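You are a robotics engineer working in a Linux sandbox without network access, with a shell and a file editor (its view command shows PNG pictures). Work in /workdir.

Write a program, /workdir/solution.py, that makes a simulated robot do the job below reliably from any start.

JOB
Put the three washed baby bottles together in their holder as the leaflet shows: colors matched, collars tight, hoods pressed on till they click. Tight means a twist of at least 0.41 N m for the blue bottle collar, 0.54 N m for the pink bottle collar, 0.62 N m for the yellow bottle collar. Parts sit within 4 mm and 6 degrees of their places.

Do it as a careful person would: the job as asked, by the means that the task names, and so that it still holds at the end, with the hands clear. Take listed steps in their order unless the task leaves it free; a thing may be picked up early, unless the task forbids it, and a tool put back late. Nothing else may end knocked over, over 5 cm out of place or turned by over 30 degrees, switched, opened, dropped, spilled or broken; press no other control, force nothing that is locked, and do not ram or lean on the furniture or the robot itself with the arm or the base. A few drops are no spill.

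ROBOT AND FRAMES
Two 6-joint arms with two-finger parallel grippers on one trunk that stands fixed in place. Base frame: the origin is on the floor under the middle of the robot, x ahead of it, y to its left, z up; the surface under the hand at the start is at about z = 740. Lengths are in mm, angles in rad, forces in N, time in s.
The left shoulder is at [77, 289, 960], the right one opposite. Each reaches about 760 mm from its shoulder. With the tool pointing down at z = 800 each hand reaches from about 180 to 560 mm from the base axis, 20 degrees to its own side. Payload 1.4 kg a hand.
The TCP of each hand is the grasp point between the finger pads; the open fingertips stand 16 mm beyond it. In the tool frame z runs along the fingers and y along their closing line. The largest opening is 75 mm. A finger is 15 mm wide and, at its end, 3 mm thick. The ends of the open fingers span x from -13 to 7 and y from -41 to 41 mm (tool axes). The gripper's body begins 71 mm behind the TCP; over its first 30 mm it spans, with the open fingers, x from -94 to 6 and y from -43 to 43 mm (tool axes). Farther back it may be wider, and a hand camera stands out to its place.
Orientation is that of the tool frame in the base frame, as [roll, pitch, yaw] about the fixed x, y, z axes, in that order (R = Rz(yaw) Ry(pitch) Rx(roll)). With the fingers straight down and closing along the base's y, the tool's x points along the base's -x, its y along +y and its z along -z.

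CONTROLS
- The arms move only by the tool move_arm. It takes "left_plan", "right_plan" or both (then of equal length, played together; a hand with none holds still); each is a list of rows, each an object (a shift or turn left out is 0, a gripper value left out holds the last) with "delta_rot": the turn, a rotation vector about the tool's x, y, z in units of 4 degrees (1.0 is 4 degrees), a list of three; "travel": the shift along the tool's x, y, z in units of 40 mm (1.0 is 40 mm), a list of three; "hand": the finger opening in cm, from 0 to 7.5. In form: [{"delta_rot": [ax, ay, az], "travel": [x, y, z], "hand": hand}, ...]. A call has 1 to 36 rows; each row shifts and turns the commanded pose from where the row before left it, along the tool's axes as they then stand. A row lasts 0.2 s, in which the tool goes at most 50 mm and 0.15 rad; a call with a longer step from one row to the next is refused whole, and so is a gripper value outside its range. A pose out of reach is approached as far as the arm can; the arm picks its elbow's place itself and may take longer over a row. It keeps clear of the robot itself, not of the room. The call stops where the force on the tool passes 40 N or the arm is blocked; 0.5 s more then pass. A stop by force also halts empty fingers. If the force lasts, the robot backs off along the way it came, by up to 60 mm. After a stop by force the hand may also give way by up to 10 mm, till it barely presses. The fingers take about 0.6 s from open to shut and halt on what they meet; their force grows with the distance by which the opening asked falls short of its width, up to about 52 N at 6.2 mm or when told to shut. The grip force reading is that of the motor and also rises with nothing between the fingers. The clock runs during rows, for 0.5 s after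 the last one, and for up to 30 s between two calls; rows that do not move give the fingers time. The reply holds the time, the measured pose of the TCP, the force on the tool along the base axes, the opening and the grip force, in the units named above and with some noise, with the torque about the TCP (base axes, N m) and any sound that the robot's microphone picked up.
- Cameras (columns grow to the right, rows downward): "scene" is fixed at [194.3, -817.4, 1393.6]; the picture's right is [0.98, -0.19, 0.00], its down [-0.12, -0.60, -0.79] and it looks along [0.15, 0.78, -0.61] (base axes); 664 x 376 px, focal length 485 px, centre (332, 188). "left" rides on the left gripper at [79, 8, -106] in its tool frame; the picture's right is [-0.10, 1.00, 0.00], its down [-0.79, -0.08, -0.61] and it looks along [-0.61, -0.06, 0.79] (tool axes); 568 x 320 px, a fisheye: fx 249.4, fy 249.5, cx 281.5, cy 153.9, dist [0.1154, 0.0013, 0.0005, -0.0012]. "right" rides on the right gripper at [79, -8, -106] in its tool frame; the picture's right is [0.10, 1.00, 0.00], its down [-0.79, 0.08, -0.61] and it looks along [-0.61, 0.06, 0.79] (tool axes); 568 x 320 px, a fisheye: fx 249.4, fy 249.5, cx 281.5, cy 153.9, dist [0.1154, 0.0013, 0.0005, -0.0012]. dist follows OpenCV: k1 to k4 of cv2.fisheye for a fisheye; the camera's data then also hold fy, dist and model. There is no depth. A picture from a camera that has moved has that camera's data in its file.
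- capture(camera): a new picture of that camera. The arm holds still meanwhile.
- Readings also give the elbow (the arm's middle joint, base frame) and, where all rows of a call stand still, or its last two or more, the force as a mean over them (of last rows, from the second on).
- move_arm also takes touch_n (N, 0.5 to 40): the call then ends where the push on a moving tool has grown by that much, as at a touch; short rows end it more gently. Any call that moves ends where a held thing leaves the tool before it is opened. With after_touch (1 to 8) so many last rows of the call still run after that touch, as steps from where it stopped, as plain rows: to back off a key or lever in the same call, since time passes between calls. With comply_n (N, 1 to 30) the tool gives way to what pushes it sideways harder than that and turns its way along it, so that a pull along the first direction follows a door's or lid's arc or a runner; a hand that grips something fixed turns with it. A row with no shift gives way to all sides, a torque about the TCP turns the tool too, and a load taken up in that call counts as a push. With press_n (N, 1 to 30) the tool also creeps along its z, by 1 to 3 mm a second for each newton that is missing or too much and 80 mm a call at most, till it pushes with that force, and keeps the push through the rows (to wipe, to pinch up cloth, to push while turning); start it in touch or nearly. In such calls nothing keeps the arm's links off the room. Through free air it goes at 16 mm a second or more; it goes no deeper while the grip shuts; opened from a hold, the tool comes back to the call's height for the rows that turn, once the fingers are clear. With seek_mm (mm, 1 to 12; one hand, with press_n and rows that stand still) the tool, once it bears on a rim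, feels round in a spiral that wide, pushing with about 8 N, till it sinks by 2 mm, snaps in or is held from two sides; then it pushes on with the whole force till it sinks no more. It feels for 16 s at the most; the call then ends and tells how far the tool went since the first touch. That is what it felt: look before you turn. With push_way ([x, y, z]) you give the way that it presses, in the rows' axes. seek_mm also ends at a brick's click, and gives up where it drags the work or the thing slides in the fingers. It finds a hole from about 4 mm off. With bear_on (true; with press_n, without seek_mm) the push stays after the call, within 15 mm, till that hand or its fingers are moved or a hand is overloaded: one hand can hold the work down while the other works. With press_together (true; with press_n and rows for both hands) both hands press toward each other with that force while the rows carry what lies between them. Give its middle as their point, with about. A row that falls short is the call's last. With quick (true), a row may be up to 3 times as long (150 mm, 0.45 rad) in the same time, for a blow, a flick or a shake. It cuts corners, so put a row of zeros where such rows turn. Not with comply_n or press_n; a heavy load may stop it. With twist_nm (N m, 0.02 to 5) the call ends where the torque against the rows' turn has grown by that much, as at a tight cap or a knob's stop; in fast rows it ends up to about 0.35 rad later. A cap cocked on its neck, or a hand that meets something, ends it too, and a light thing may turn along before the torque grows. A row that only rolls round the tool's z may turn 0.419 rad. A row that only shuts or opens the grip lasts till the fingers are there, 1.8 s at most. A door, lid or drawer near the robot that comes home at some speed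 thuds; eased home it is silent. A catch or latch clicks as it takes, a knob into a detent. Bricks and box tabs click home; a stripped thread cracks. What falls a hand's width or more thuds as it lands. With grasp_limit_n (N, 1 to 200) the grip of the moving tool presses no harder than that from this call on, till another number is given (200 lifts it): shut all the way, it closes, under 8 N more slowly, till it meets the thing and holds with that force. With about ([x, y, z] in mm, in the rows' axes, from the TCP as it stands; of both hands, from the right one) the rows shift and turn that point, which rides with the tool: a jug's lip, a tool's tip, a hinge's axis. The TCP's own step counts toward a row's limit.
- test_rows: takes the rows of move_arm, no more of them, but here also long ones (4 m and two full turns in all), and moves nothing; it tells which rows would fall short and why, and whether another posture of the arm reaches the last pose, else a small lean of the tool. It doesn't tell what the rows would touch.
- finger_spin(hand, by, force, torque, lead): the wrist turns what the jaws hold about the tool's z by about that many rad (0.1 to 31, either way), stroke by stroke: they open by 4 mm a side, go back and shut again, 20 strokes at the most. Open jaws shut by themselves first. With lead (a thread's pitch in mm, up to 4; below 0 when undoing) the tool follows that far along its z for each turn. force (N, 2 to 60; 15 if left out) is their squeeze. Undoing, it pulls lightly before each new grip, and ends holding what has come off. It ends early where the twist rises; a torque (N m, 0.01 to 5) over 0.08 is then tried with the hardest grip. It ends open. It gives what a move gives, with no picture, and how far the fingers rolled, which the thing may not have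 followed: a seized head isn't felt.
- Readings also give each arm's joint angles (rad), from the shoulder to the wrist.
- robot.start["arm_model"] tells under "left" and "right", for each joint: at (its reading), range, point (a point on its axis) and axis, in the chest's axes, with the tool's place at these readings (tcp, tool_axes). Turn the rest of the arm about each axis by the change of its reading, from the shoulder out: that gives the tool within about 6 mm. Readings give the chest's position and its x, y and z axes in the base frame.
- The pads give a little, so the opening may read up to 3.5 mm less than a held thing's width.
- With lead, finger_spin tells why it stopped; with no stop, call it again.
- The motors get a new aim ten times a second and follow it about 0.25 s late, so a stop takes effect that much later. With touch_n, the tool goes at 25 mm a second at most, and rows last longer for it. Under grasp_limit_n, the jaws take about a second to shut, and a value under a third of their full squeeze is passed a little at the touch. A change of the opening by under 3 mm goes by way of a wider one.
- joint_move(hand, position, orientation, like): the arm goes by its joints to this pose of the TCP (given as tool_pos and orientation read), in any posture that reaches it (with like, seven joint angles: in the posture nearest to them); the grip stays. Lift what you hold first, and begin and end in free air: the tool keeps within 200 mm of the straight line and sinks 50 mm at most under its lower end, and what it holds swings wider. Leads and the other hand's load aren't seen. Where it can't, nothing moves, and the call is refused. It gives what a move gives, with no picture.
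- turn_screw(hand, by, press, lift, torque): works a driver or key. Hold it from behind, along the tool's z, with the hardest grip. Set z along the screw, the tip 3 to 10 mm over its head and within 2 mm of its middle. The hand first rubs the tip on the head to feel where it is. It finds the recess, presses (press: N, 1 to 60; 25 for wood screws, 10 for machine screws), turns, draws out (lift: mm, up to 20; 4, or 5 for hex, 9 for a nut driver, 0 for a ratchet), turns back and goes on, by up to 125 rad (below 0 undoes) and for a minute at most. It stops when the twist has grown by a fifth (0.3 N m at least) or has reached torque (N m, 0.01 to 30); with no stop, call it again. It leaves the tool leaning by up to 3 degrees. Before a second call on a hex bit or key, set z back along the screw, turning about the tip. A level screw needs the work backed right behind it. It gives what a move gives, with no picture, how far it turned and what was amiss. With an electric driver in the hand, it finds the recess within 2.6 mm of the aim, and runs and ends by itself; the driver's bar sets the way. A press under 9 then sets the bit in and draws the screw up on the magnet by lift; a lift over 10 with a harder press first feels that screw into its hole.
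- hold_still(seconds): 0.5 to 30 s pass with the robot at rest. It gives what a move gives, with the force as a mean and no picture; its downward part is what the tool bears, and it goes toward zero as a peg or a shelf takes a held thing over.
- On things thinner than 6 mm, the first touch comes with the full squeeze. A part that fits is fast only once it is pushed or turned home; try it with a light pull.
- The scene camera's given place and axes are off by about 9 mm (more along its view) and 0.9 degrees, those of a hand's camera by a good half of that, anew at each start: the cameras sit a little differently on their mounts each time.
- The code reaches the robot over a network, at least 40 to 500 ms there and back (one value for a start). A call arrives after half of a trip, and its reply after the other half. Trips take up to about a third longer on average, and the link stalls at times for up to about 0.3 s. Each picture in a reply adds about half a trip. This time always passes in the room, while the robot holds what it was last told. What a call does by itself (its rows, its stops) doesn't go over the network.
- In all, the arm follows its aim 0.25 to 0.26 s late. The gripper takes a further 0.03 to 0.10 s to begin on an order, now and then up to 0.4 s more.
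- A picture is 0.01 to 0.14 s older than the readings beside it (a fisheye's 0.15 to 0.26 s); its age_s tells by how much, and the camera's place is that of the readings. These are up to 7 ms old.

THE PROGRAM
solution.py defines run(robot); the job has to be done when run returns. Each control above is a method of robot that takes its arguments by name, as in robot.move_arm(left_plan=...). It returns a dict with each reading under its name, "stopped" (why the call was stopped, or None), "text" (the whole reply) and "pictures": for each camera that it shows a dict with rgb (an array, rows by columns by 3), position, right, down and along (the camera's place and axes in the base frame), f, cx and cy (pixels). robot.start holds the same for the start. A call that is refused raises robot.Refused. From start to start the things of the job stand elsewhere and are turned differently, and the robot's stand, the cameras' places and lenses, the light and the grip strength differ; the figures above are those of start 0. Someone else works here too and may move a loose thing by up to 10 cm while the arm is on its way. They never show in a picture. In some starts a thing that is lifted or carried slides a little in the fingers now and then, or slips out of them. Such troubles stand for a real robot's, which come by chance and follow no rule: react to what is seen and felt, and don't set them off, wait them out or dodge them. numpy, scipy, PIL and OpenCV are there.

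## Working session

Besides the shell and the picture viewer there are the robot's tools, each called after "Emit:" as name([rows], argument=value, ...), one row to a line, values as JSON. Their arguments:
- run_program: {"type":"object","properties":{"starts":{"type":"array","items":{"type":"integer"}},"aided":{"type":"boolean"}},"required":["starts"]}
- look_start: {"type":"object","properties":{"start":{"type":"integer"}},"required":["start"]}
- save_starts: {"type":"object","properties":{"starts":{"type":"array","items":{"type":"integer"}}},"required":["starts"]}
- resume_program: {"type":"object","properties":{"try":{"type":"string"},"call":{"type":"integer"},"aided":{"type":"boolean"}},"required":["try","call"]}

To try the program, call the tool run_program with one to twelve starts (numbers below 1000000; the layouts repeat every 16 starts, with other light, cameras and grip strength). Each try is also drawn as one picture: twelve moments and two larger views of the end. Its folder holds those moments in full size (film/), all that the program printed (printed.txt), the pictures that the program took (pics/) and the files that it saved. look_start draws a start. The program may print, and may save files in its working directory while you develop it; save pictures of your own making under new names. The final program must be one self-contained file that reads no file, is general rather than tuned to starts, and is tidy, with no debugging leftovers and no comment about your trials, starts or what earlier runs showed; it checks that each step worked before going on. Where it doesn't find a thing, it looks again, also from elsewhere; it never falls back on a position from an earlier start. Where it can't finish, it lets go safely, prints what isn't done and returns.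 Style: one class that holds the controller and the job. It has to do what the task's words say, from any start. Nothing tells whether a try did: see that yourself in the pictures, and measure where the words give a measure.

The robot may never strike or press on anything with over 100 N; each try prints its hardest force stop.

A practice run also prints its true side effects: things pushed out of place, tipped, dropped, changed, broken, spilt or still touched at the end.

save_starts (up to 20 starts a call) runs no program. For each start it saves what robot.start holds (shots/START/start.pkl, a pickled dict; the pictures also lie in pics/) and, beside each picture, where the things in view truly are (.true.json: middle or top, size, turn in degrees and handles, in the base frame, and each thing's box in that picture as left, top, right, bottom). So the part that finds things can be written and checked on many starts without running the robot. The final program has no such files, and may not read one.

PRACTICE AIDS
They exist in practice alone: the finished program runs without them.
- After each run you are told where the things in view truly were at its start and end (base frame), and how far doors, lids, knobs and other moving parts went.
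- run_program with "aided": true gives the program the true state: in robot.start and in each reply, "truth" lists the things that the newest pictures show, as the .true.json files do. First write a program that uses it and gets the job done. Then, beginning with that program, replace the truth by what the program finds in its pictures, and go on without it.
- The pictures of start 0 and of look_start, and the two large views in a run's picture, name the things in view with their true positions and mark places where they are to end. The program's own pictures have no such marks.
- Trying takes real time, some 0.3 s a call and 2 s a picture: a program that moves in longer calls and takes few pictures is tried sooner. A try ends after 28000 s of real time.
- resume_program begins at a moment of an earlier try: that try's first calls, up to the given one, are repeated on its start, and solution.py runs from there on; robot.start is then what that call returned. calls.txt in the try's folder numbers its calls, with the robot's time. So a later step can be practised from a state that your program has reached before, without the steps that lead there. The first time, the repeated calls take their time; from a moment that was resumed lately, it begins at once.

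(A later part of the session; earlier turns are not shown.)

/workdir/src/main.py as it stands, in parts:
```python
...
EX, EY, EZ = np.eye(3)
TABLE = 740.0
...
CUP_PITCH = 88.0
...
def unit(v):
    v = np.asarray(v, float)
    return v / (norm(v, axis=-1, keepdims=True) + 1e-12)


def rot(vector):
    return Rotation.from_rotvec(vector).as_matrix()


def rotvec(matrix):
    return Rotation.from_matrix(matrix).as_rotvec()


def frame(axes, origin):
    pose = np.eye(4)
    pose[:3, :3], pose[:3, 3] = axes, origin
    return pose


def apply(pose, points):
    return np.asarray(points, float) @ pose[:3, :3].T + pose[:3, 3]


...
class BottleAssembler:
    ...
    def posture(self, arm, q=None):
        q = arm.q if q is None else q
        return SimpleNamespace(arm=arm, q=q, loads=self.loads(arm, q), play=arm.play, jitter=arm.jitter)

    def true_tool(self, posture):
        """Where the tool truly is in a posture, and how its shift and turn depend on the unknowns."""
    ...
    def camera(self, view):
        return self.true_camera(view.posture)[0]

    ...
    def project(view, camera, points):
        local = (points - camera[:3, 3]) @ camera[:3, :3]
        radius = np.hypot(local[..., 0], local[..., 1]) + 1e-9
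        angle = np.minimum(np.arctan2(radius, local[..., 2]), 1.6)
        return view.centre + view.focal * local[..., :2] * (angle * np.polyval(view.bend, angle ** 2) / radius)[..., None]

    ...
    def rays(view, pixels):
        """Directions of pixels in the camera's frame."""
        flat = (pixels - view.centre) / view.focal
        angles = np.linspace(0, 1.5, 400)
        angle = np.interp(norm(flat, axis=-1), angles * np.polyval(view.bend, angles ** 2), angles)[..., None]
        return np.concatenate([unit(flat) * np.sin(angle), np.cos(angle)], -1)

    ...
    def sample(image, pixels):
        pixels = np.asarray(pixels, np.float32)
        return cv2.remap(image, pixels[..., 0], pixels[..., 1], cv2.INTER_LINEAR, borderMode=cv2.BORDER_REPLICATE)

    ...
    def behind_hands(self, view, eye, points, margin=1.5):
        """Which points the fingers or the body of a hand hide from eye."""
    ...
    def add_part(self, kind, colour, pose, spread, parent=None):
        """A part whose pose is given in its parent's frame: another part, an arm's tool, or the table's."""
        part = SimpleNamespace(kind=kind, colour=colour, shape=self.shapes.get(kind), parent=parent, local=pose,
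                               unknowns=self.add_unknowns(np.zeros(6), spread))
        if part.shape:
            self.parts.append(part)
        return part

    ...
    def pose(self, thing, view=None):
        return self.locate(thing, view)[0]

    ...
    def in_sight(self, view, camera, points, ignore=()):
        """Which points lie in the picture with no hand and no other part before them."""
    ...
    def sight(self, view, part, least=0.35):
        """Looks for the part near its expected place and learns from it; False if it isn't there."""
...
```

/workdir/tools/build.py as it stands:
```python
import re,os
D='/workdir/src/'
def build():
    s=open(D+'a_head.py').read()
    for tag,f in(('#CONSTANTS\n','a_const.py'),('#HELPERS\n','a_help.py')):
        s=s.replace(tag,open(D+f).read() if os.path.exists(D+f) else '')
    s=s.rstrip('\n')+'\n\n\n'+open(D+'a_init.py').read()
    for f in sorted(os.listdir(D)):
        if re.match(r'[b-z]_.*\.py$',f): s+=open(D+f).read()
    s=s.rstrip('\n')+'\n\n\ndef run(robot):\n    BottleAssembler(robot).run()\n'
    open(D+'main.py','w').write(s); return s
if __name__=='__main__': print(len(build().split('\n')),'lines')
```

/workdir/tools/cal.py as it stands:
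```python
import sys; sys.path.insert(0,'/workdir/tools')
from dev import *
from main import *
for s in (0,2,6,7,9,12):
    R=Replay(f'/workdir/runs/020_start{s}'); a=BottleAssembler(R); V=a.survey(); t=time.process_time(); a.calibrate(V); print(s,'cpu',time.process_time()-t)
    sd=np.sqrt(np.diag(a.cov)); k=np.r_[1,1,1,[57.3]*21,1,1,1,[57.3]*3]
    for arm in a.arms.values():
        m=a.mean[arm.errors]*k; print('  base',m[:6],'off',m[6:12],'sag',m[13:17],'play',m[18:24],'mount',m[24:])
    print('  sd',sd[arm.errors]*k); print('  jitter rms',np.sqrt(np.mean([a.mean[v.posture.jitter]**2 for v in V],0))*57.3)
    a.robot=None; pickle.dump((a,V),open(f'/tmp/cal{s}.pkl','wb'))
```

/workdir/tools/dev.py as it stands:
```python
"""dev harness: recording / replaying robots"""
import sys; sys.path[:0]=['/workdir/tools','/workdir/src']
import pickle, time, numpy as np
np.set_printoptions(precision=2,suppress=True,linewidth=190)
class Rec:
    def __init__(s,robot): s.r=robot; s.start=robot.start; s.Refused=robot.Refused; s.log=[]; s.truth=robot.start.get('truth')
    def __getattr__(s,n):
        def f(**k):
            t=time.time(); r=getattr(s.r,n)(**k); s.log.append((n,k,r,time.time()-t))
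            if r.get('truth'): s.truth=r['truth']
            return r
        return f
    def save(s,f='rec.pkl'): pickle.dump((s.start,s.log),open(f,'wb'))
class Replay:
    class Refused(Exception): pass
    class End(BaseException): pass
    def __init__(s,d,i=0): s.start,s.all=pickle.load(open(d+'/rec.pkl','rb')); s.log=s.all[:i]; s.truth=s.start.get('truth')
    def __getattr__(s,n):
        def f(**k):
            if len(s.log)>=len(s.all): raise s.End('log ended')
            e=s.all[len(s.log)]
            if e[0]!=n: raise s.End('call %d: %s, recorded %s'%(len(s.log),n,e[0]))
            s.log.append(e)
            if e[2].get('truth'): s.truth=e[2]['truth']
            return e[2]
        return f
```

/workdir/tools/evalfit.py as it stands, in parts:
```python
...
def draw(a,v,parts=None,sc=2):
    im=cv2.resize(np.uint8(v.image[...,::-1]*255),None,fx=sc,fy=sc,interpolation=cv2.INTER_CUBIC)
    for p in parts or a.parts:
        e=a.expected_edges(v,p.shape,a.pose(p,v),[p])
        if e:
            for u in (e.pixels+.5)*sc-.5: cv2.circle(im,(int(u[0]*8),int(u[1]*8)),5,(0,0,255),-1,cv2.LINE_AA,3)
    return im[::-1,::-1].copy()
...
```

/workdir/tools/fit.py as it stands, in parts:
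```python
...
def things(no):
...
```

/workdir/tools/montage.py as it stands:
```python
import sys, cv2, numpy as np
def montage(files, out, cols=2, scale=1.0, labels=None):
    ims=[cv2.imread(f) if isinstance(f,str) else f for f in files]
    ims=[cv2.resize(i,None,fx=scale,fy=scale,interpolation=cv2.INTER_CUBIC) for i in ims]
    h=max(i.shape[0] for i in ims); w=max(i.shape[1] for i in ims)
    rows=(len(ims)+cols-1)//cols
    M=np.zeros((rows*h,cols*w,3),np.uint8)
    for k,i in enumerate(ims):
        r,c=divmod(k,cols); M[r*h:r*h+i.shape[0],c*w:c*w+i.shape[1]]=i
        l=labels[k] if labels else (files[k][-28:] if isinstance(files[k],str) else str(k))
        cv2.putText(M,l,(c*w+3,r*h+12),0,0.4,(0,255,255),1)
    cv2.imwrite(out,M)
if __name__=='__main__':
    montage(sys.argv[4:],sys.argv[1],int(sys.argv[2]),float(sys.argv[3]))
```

View /workdir/view/a.png

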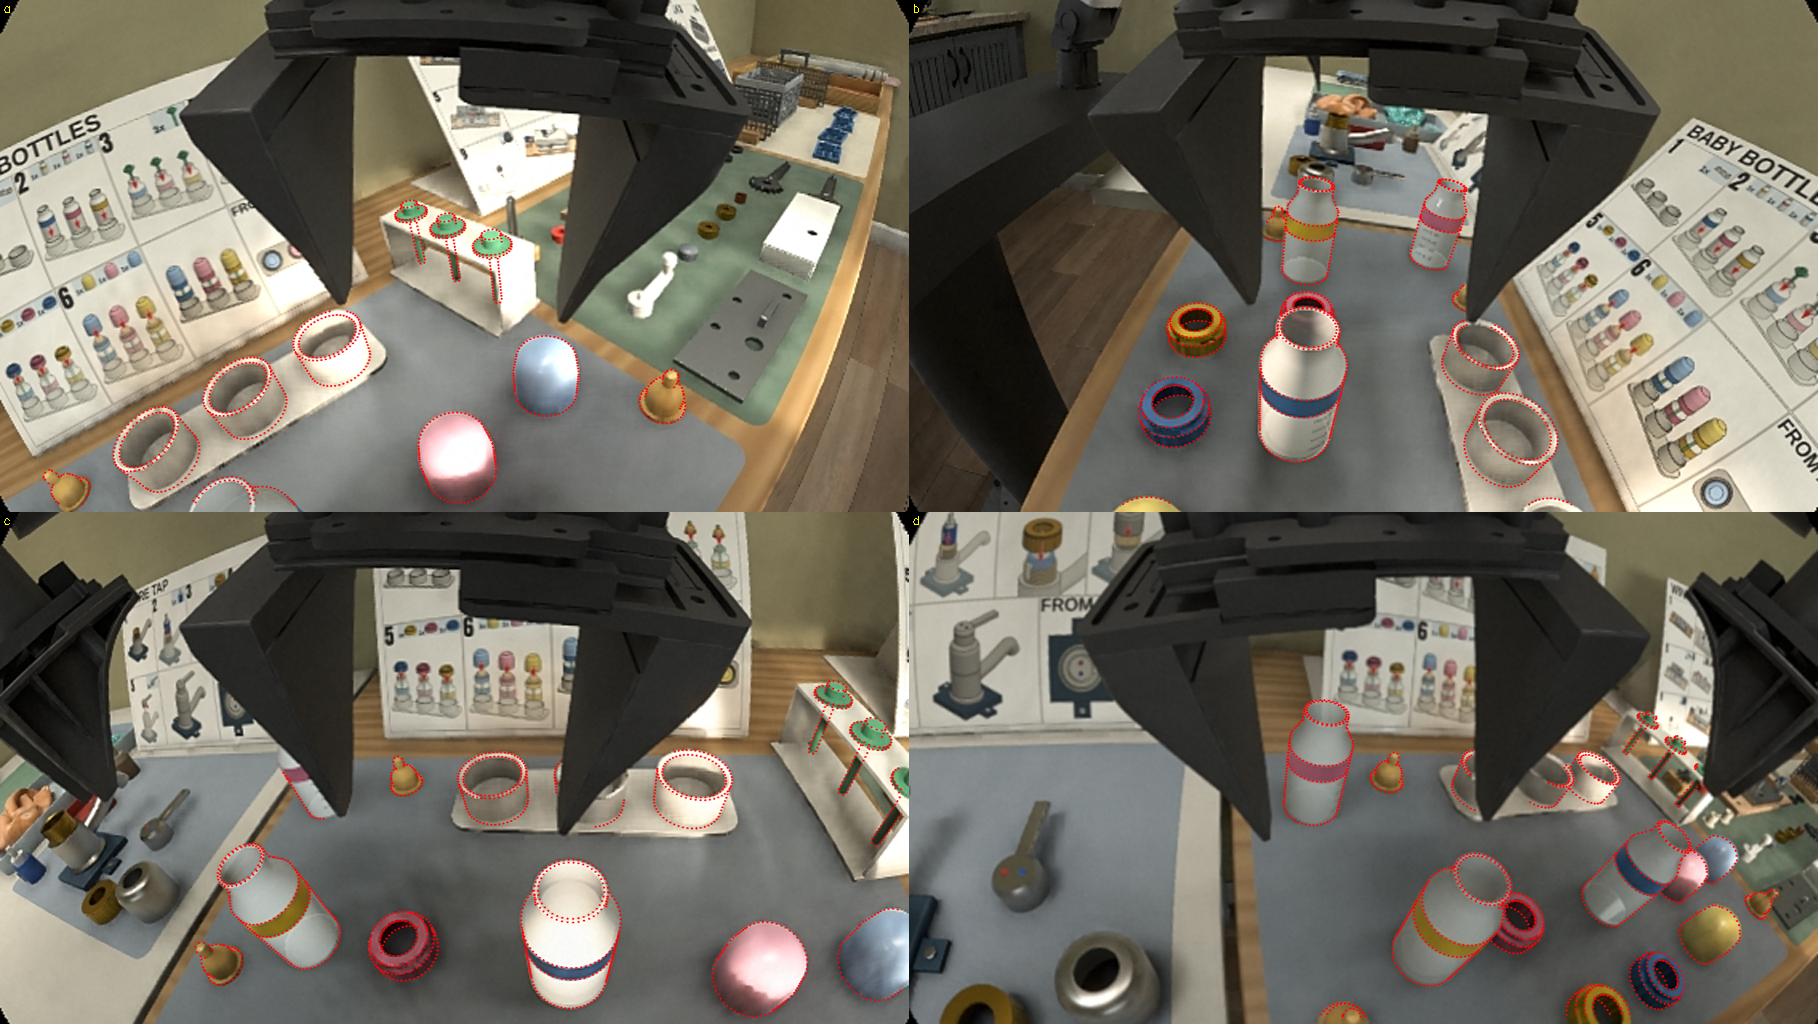

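```bash
cd /workdir
ls /tmp/*.pkl; cat > /tmp/t.py <<'E'
import sys; sys.path.insert(0,'/workdir/tools')
from dev import *
from main import *
FR={'collar':(23,12),'hood':(21,36),'nipple':(13,12),'bottle':(26,63),'vent':(9,68)}
D={}
for s in (0,2,6,7,9,12):
    a,V=pickle.load(open(f'/tmp/fit{s}.pkl','rb'))
    for v in V:
        C=a.camera(v); im=cv2.GaussianBlur(v.image,(0,0),1)
        for p in a.parts:
            if p.kind=='cup': continue
            o=a.pose(p)[:3,3]; d=unit((C[:3,3]-o)*[1,1,0]); r,z=FR[p.kind]; P=(o+d*r+z*EZ)[None]
            if a.in_sight(v,C,P,[p])[0] and norm(P-C[:3,3])<550: D.setdefault(p.colour,[]).append(a.sample(im,a.project(v,C,P)[None])[0,0])
            if p.kind=='collar':
                P=(o+d*40)[None]
                if a.in_sight(v,C,P)[0]: D.setdefault('mat',[]).append(a.sample(im,a.project(v,C,P)[None])[0,0])
for k,c in sorted(D.items()):
    h=cv2.cvtColor(np.float32(c)[None],cv2.COLOR_RGB2HSV)[0]; H=h[:,0]+360*((h[:,0]<100)&('pink' in k))
    print('%-22s'%k,len(c),'H',np.percentile(H,[3,20,50,80,97]).round(),'S',np.percentile(h[:,1],[3,20,50,80,97]),'V',np.percentile(h[:,2],[3,50,97]))
E
python /tmp/t.py
```

```text
/tmp/cal0.pkl
/tmp/cal12.pkl
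/tmp/cal2.pkl
/tmp/cal6.pkl
/tmp/cal7.pkl
/tmp/cal9.pkl
/tmp/fit0.pkl
/tmp/fit12.pkl
/tmp/fit2.pkl
/tmp/fit6.pkl
/tmp/fit7.pkl
/tmp/fit9.pkl
blue baby bottle       48 H [209. 211. 213. 214. 214.] S [0.44 0.52 0.57 0.59 0.63] V [0.28 0.39 0.53]
blue bottle collar     53 H [210. 212. 213. 214. 215.] S [0.34 0.53 0.58 0.61 0.65] V [0.23 0.32 0.5 ]
blue bottle hood       37 H [204. 208. 210. 212. 214.] S [0.12 0.24 0.29 0.32 0.36] V [0.35 0.57 0.95]
bottle nipple          133 H [35. 36. 37. 39. 42.] S [0.52 0.57 0.6  0.62 0.67] V [0.26 0.42 0.59]
bottle vent            128 H [135. 142. 145. 150. 153.] S [0.41 0.48 0.51 0.54 0.57] V [0.21 0.35 0.67]
mat                    176 H [ 63. 186. 199. 207. 216.] S [0.03 0.05 0.08 0.11 0.21] V [0.27 0.39 0.57]
pink baby bottle       59 H [340. 345. 346. 348. 350.] S [0.41 0.44 0.45 0.46 0.47] V [0.36 0.49 0.62]
pink bottle collar     44 H [342. 344. 346. 349. 351.] S [0.4  0.44 0.45 0.47 0.48] V [0.27 0.43 0.55]
pink bottle hood       58 H [324. 341. 347. 355. 360.] S [0.06 0.23 0.26 0.28 0.29] V [0.45 0.57 1.  ]
yellow baby bottle     49 H [42. 44. 44. 46. 48.] S [0.24 0.7  0.78 0.8  0.82] V [0.32 0.47 0.61]
yellow bottle collar   53 H [41. 43. 44. 46. 51.] S [0.65 0.72 0.77 0.81 0.85] V [0.22 0.42 0.55]
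yellow bottle hood     47 H [45. 47. 49. 51. 58.] S [0.41 0.46 0.49 0.51 0.56] V [0.42 0.59 0.75]
```

```bash
cd /workdir; grep -o '"name": "vent drying stand"[^}]*' -r runs/020_start7/pics/*.true.json | head -1; python - <<'E'
import sys; sys.path.insert(0,'/workdir/tools')
from dev import *
from main import *
from montage import montage
st,log=pickle.load(open('runs/020_start7/rec.pkl','rb'))
N={}
for e in log:
    for t in e[2].get('truth') or []: N[t['name']]=t
for k,t in N.items():
    if 'bottle' not in k: print(k,t['centre'],t['size'],t['foot_top_z'])
ims=[]
for s in (0,2,6,7,9,12):
    a,V=pickle.load(open(f'/tmp/fit{s}.pkl','rb'))
    for i,sg in((10,1),(11,1)):
        v=V[i]; T=a.true_tool(v.posture)[0]; C=a.camera(v); w=v.openings[v.posture.arm.name]/2
        row=[]
        for y in (w,-w):
            gx,gz=np.meshgrid(np.arange(-25,20,.3),np.arange(-25,25,.3)); P=apply(T,np.stack([gx,gx*0+y,gz],-1))
            im=np.uint8(np.clip(a.sample(v.image,a.project(v,C,P)),0,1)[...,::-1]**.6*255).copy()
            f=lambda x,z:(int((x+25)/.3),int((z+25)/.3))
            cv2.polylines(im,[np.array([f(-13,-5),f(-8,16),f(7,16),f(7,-25)])],False,(0,0,255),1); cv2.circle(im,f(0,0),2,(0,255,0),-1); row.append(im)
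        ims.append(np.hstack(row))
montage(ims,'view/a.png',4,1.3,[str(i//2) for i in range(12)])
E
```

```text
vent drying stand [498.0, -252.0, 777.0] [170.0, 64.0, 74.0] [740.0, 814.0]
pinion spindle [520.0, -334.0, 784.0] [29.0, 29.0, 72.0] [748.0, 820.0]
pivot bushing [440.0, -333.0, 749.0] [20.0, 20.0, 18.0] [740.0, 757.0]
spindle block [520.0, -334.0, 749.0] [40.0, 40.0, 18.0] [740.0, 758.0]
spindle collar [505.0, -399.0, 747.0] [22.0, 22.0, 14.0] [740.0, 754.0]grep: runs/020_start7/pics/*.true.json: No such file or directory
```

View /workdir/view/a.png

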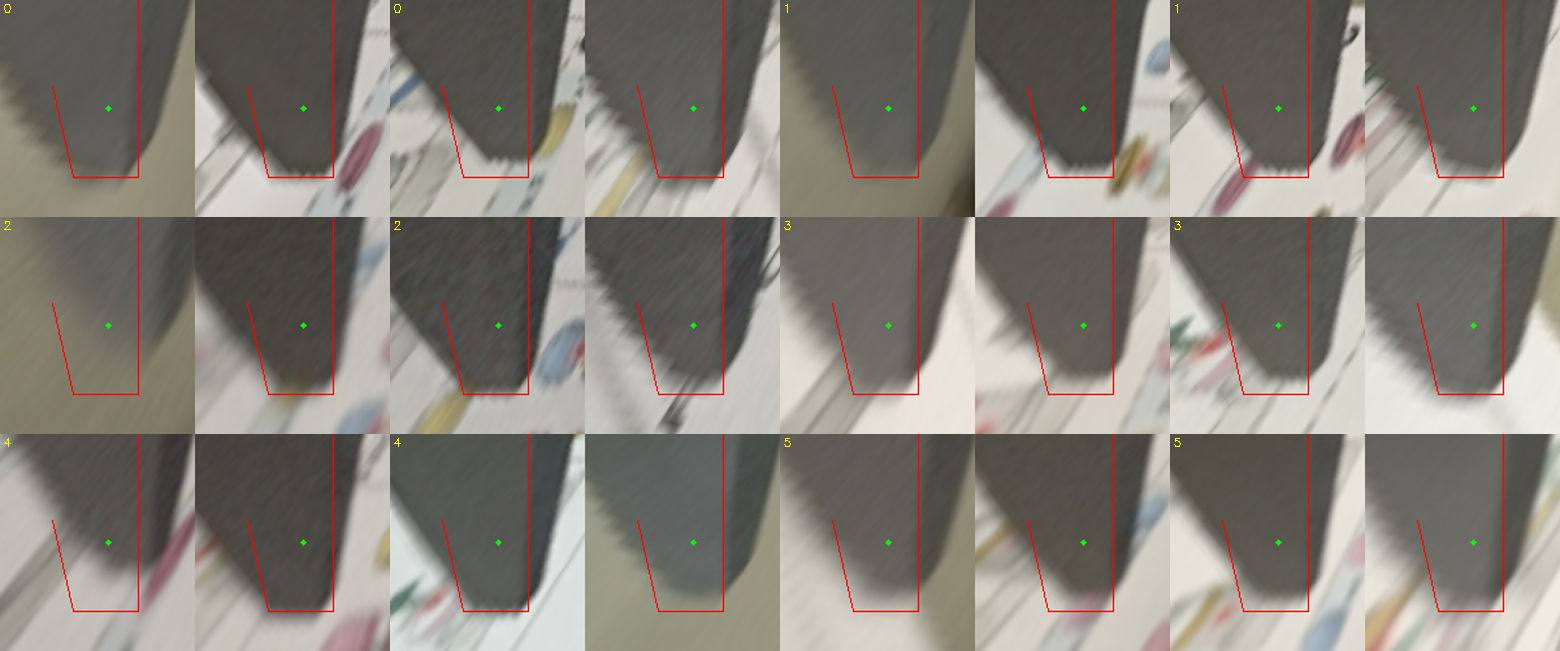

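```bash
cd /workdir
cat >> src/a_const.py <<'E'

COLOURS = ("blue", "pink", "yellow")
HUES = {"blue": 212, "pink": 346, "yellow": 45, "amber": 37, "green": 145}

# Per kind: least and usual saturation, a point (radius, height) of its coloured side, and how far
# above the table its foot is at the start.
LOOKS = {"hood": (0.1, 0.24, (21, 36), 0), "collar": (0.22, 0.42, (23, 12), 0), "bottle": (0.22, 0.42, (26, 63), 0),
         "nipple": (0.3, 0.5, (13, 12), 0), "vent": (0.22, 0.42, (7, 69), 12)}
WORK_AREA = np.array([[150.0, -540], [820, 480]])
E
cat > src/f_search.py <<'E'
    # ---------------------------------------------------------------- finding things

    def unmasked(self, view):
        """A picture that is 1 where no hand is in the way."""
        if not hasattr(view, "mask"):
            height, width = view.image.shape[:2]
            pixels = np.stack(np.meshgrid(np.arange(2, width, 4), np.arange(2, height, 4)), -1)
            camera = self.camera(view)
            points = apply(camera, 300 * self.rays(view, pixels.reshape(-1, 2)))
            free = ~self.behind_hands(view, camera[:3, 3], points, margin=4).reshape(pixels.shape[:2])
            view.mask = cv2.resize(np.float32(free), (width, height))
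            view.mask[[0, -1]] = view.mask[:, [0, -1]] = 0
        return view.mask

    @staticmethod
    def likeness(colours, kind, colour):
        """From 0 to 1, how much an array of pixels has the part's colour."""
        hue, saturation, value = np.moveaxis(cv2.cvtColor(colours, cv2.COLOR_RGB2HSV), -1, 0)
        off = (hue - HUES[colour] + 180) % 360 - 180
        return (np.exp(-(off / 18) ** 4) * np.interp(saturation, LOOKS[kind][:2], [0, 1])
                * np.interp(value, [0.06, 0.14], [0, 1]))

    @staticmethod
    def floor_grid(area, step):
        x, y = np.meshgrid(*(np.arange(low, high, step) for low, high in area.T), indexing="ij")
        return np.dstack([x, y, np.full_like(x, TABLE)])

    @staticmethod
    def peaks(score, count, apart):
        """Indices of the highest local peaks of a map."""
        tops = np.argwhere(score >= cv2.dilate(np.float32(score), np.ones((apart, apart), np.uint8)) - 1e-7)
        return [tuple(top) for top in tops[np.argsort(-score[tuple(tops.T)])[:count]]]

    def colour_votes(self, views, kind, colour, feet):
        """For a grid of places of an upright part, the share of the pictures that show its colour there."""
        votes, voters = np.zeros(feet.shape[:2]), np.full(feet.shape[:2], 0.3)
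        radius, height = LOOKS[kind][2]
        for view in views:
            camera = self.camera(view)
            toward = camera[:3, 3] - feet
            pixels = self.project(view, camera, feet + radius * unit(toward * [1, 1, 0]) + height * EZ)
            weight = self.sample(self.unmasked(view), pixels) * np.minimum(1, (350 / norm(toward, axis=2)) ** 2)
            votes += weight * self.likeness(self.sample(view.image, pixels), kind, colour)
            voters += weight
        return np.float32(votes / voters)

    def best_views(self, views, point, count=5):
        def merit(view):
            camera = self.camera(view)
            pixels = self.project(view, camera, point + 15 * np.vstack([np.eye(3), -np.eye(3)]))
            return self.sample(self.unmasked(view), pixels[None]).mean() ** 2 / norm(point - camera[:3, 3])
        return sorted(views, key=merit, reverse=True)[:count]

    def crowded(self, kind, pose, ignore):
        """Whether a known part already fills this place."""
        shape = self.shapes[kind]
        middle = apply(pose, EZ * shape.height / 2)
        return any(norm((apply(self.pose(part), EZ * part.shape.height / 2) - middle)[:2])
                   < 0.7 * (shape.radius + part.shape.radius)
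                   for part in self.parts if part.parent is None and all(part is not each for each in ignore))

    def search(self, views, kind, colour, area=WORK_AREA, ignore=()):
        """Fits of upright parts of this kind and colour in the pictures, the best first."""
        feet = self.floor_grid(area, 4.0) + LOOKS[kind][3] * EZ
        votes = self.colour_votes(views, kind, colour, feet)
        score = cv2.GaussianBlur(votes, (0, 0), 1.5) - cv2.GaussianBlur(votes, (0, 0), 8)
        found = []
        for top in self.peaks(score, 8 if colour not in COLOURS else 4, 9):
            pose = frame(np.eye(3), feet[top])
            if score[top] < 0.1 or self.crowded(kind, pose, ignore):
                continue
            spread = [6, 6, 1.5 if self.parts else 5, 0.003, 0.003, 0.003]
            fit = self.fit(self.best_views(views, apply(pose, EZ * LOOKS[kind][2][1])), self.shapes[kind], pose,
                           np.diag(np.square(spread)), ignore)
            if fit:
                fit.colour = self.colour_votes(views, kind, colour, fit.pose[None, None, :3, 3])[0, 0]
                fit.merit = fit.match * min(1, fit.colour / 0.5)
                found.append(fit)
        return sorted(found, key=lambda fit: -fit.merit)

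    def search_holder(self, views, area=WORK_AREA, ignore=()):
        """The pose of the holder, found as three rims in a row, with its x to the robot's left; or None."""
        step, cup = 2.0, self.shapes["cup"]
        rims = self.floor_grid(area, step) + (cup.height - 1) * EZ
        grain, voters = np.zeros((*rims.shape[:2], 2)), np.full(rims.shape[:2], 0.5)
        for view in views:
            camera = self.camera(view)
            pixels = self.project(view, camera, rims)
            weight = self.sample(self.unmasked(view), pixels) * np.minimum(
                1, (300 / norm(rims - camera[:3, 3], axis=2)) ** 3)
            grain += weight[..., None] * self.grain(self.sample(view.image, pixels))
            voters += weight
        across, down = np.meshgrid(*[np.arange(-18, 19) * step] * 2)
        ring = (abs(np.hypot(across, down) - 29) < 3) * (across + 1j * down) ** 2 / (across ** 2 + down ** 2 + 1e-9)
        rings = sum(cv2.filter2D(np.float32(grain[..., k] / voters), -1, part / abs(ring).sum())
                    for k, part in enumerate((ring.real, ring.imag)))
        headings = np.arange(0, np.pi, 0.025)
        rows = np.array([rings + sum(
            cv2.warpAffine(rings, np.c_[np.eye(2), way * CUP_PITCH / step * np.array([np.sin(heading), np.cos(heading)])],
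                           rings.shape[::-1]) for way in (1, -1)) for heading in headings])
        top = self.peaks(rows.max(0), 1, 3)[0]
        pose = frame(rot(headings[rows[:, top[0], top[1]].argmax()] * EZ), [*rims[top][:2], TABLE])
        cups = [pose @ frame(np.eye(3), way * CUP_PITCH * EX) for way in (1, 0, -1)]
        fits = [self.fit(self.best_views(views, each[:3, 3]), cup, each,
                         np.diag(np.square([3, 3, 1, 0.003, 0.003, 0.003])), ignore) for each in cups]
        return pose if np.median([fit.match if fit else 0 for fit in fits]) > 0.4 else None

E
python tools/build.py; cat > tools/evalsearch.py <<'E'
import sys; sys.path.insert(0,'/workdir/tools')
from dev import *
from main import *
from fit import things
for s in (0,2,6,7,9,12):
    a,V=pickle.load(open(f'/tmp/cal{s}.pkl','rb')); TH=things(s); t=time.process_time(); print('start',s)
    for kind,cols in (('hood',COLOURS),('collar',COLOURS),('bottle',COLOURS),('nipple',['amber']),('vent',['green'])):
        line=kind+': '
        for c in cols:
            F=a.search(V,kind,c); n=3//len(cols); tr=np.array([p for k,p,nm in TH if k==kind and (n==3 or c in nm)])
            line+=' '.join(('[%.2f %.2f]' if norm((tr-f.pose[:3,3])[:,:2],axis=1).min()<22 else '%.2f,%.2f')%(f.match,f.colour) for f in F)+' | '
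            for f in F[:n]:
                q=a.add_part(kind,c,frame(np.eye(3),[*f.pose[:2,3],TABLE+LOOKS[kind][3]]),[3,3,.3,.002,.002,.002])
                for e in f.outlines: a.sight(e.view,q)
        print('  ',line)
    t1=time.process_time(); H=a.search_holder(V); print('   holder',None if H is None else (H[:3,3],np.degrees(rotvec(H[:3,:3])[2])),[p for k,p,n in TH if k=='cup'][1],'cpu',t1-t,time.process_time()-t1)
E
python tools/evalsearch.py
```

```text
817 lines
start 0
   hood: [0.82 0.81] 0.58,0.57 [0.43 0.81] 0.31,0.00 | [0.79 0.93] 0.64,0.54 0.64,0.54 0.14,0.37 | [0.94 0.94] 0.74,0.91 0.61,0.58 0.14,0.83 | 
   collar: [0.87 0.87] 0.23,0.50 0.08,0.28 | [0.87 0.93] 0.14,0.13 0.02,0.24 | [0.90 0.91] 0.85,0.83 0.15,0.66 | 
   bottle: [0.69 0.95] 0.17,0.31 0.02,0.28 | [0.77 0.96] 0.07,0.19 | 0.19,0.46 0.10,0.55 0.19,0.23 | 
   nipple: [0.71 0.94] [0.70 0.96] [0.60 0.91] | 
   vent: [0.61 0.95] [0.58 0.93] [0.58 0.95] | 
   holder (array([490., -96., 740.]), np.float64(90.24085273310467)) [501. -95. 740.] cpu 13.075709615000001 2.0030315759999997
start 2
   hood: 0.60,0.52 0.55,0.64 0.21,0.29 0.10,0.32 | 0.46,0.76 [0.57 0.33] 0.21,0.14 0.06,0.08 | 0.75,0.93 0.66,0.95 [0.33 0.93] 0.20,0.72 | 
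   collar: 0.22,0.20 0.14,0.19 0.07,0.27 | 0.06,0.40 0.07,0.17 | 0.18,0.40 0.08,0.56 0.02,0.64 | 
   bottle: [0.27 0.37] 0.07,0.31 | [0.41 0.69] 0.10,0.28 0.26,0.08 | 0.28,0.93 0.25,0.46 0.04,0.73 | 
   nipple: [0.69 0.82] 0.36,0.75 0.03,0.74 -0.05,0.87 -0.08,0.88 -0.14,0.84 -0.17,0.85 | 
   vent: [0.36 0.67] [0.28 0.51] [0.25 0.68] | 
   holder None [ 627. -174.  740.] cpu 12.53004466 1.9214806790000019
start 6
   hood: [0.80 0.96] 0.60,0.60 0.58,0.56 0.21,0.00 | [0.86 0.89] 0.60,0.41 0.58,0.40 0.27,0.00 | [0.90 0.95] 0.60,0.57 0.60,0.43 0.15,0.88 | 
   collar: [0.85 0.96] 0.12,0.27 0.02,0.24 | [0.87 0.90] 0.20,0.26 0.12,0.22 | [0.89 0.95] 0.79,0.90 0.18,0.56 | 
   bottle: [0.57 0.95] 0.07,0.39 | [0.61 0.85] 0.09,0.14 | 0.16,0.52 0.13,0.65 0.10,0.81 | 
   nipple: [0.72 0.83] [0.61 0.95] 0.14,0.70 0.10,0.66 | 
   vent: [0.61 0.93] [0.50 0.95] [0.48 0.89] | 
   holder (array([598.,  44., 740.]), np.float64(94.53803619658584)) [612.  44. 740.] cpu 12.342190460000001 1.8394057519999976
start 7
   hood: [0.80 0.93] 0.54,0.81 0.20,0.61 0.12,0.00 | [0.88 0.91] 0.65,0.41 0.14,0.16 0.31,0.00 | 0.59,0.87 0.23,0.81 0.21,0.85 0.20,0.74 | 
   collar: [0.86 0.96] 0.09,0.40 0.08,0.00 | [0.82 0.90] 0.14,0.25 0.19,0.06 | [0.77 0.85] 0.51,0.89 0.38,0.83 0.05,0.39 | 
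   bottle: [0.68 0.93] | [0.71 0.96] 0.13,0.25 | [0.73 0.95] 0.25,0.84 | 
   nipple: [0.78 0.80] [0.75 0.88] [0.74 0.87] 0.32,0.55 0.31,0.82 -0.02,0.66 | 
   vent: [0.63 0.96] [0.62 0.96] [0.58 0.96] | 
   holder (array([500., -42., 740.]), np.float64(98.83521966006703)) [503. -38. 740.] cpu 12.170815852000004 2.0279214919999973
start 9
   hood: [0.76 0.96] 0.66,0.96 0.17,0.00 0.17,0.00 | [0.87 0.55] 0.59,0.46 0.59,0.46 0.07,0.01 | 0.60,0.45 0.25,0.68 0.19,0.89 0.21,0.00 | 
   collar: [0.86 0.96] 0.09,0.46 0.05,0.31 | [0.88 0.88] 0.09,0.36 0.11,0.19 0.10,0.11 | 0.44,0.88 0.44,0.74 0.31,0.77 | 
   bottle: [0.61 0.94] 0.08,0.06 | [0.48 0.92] 0.07,0.04 0.15,0.00 | [0.61 0.95] 0.25,0.47 0.09,0.52 0.11,0.14 | 
   nipple: [0.77 0.89] [0.77 0.96] [0.76 0.95] 0.34,0.87 0.33,0.83 -0.06,0.64 -0.07,0.57 | 
   vent: [0.59 0.94] [0.54 0.95] [0.51 0.95] | 
   holder (array([556.,  86., 740.]), np.float64(124.61832044095407)) [558.  81. 740.] cpu 13.419688065000003 2.0212246720000024
start 12
   hood: [0.73 0.89] 0.65,0.96 0.62,0.95 0.16,0.12 | [0.84 0.94] 0.56,0.32 0.45,0.32 0.05,0.19 | [0.78 0.94] 0.62,0.86 0.58,0.58 0.58,0.58 | 
   collar: [0.87 0.85] 0.07,0.14 -0.00,0.22 | [0.74 0.79] 0.01,0.24 0.08,0.00 -0.01,0.24 | [0.88 0.95] 0.70,0.84 0.37,0.73 0.20,0.38 | 
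   bottle: [0.60 0.96] 0.07,0.47 | [0.57 0.96] 0.14,0.07 0.11,0.07 | 0.15,0.51 0.11,0.82 0.08,0.70 | 
   nipple: [0.76 0.94] [0.71 0.91] [0.63 0.95] 0.20,0.66 0.00,0.79 -0.01,0.78 | 
   vent: [0.53 0.92] [0.53 0.94] [0.53 0.95] | 
   holder (array([528., -76., 740.]), np.float64(90.24085273310467)) [530. -72. 740.] cpu 14.221350916999995 2.0000272500000023
```

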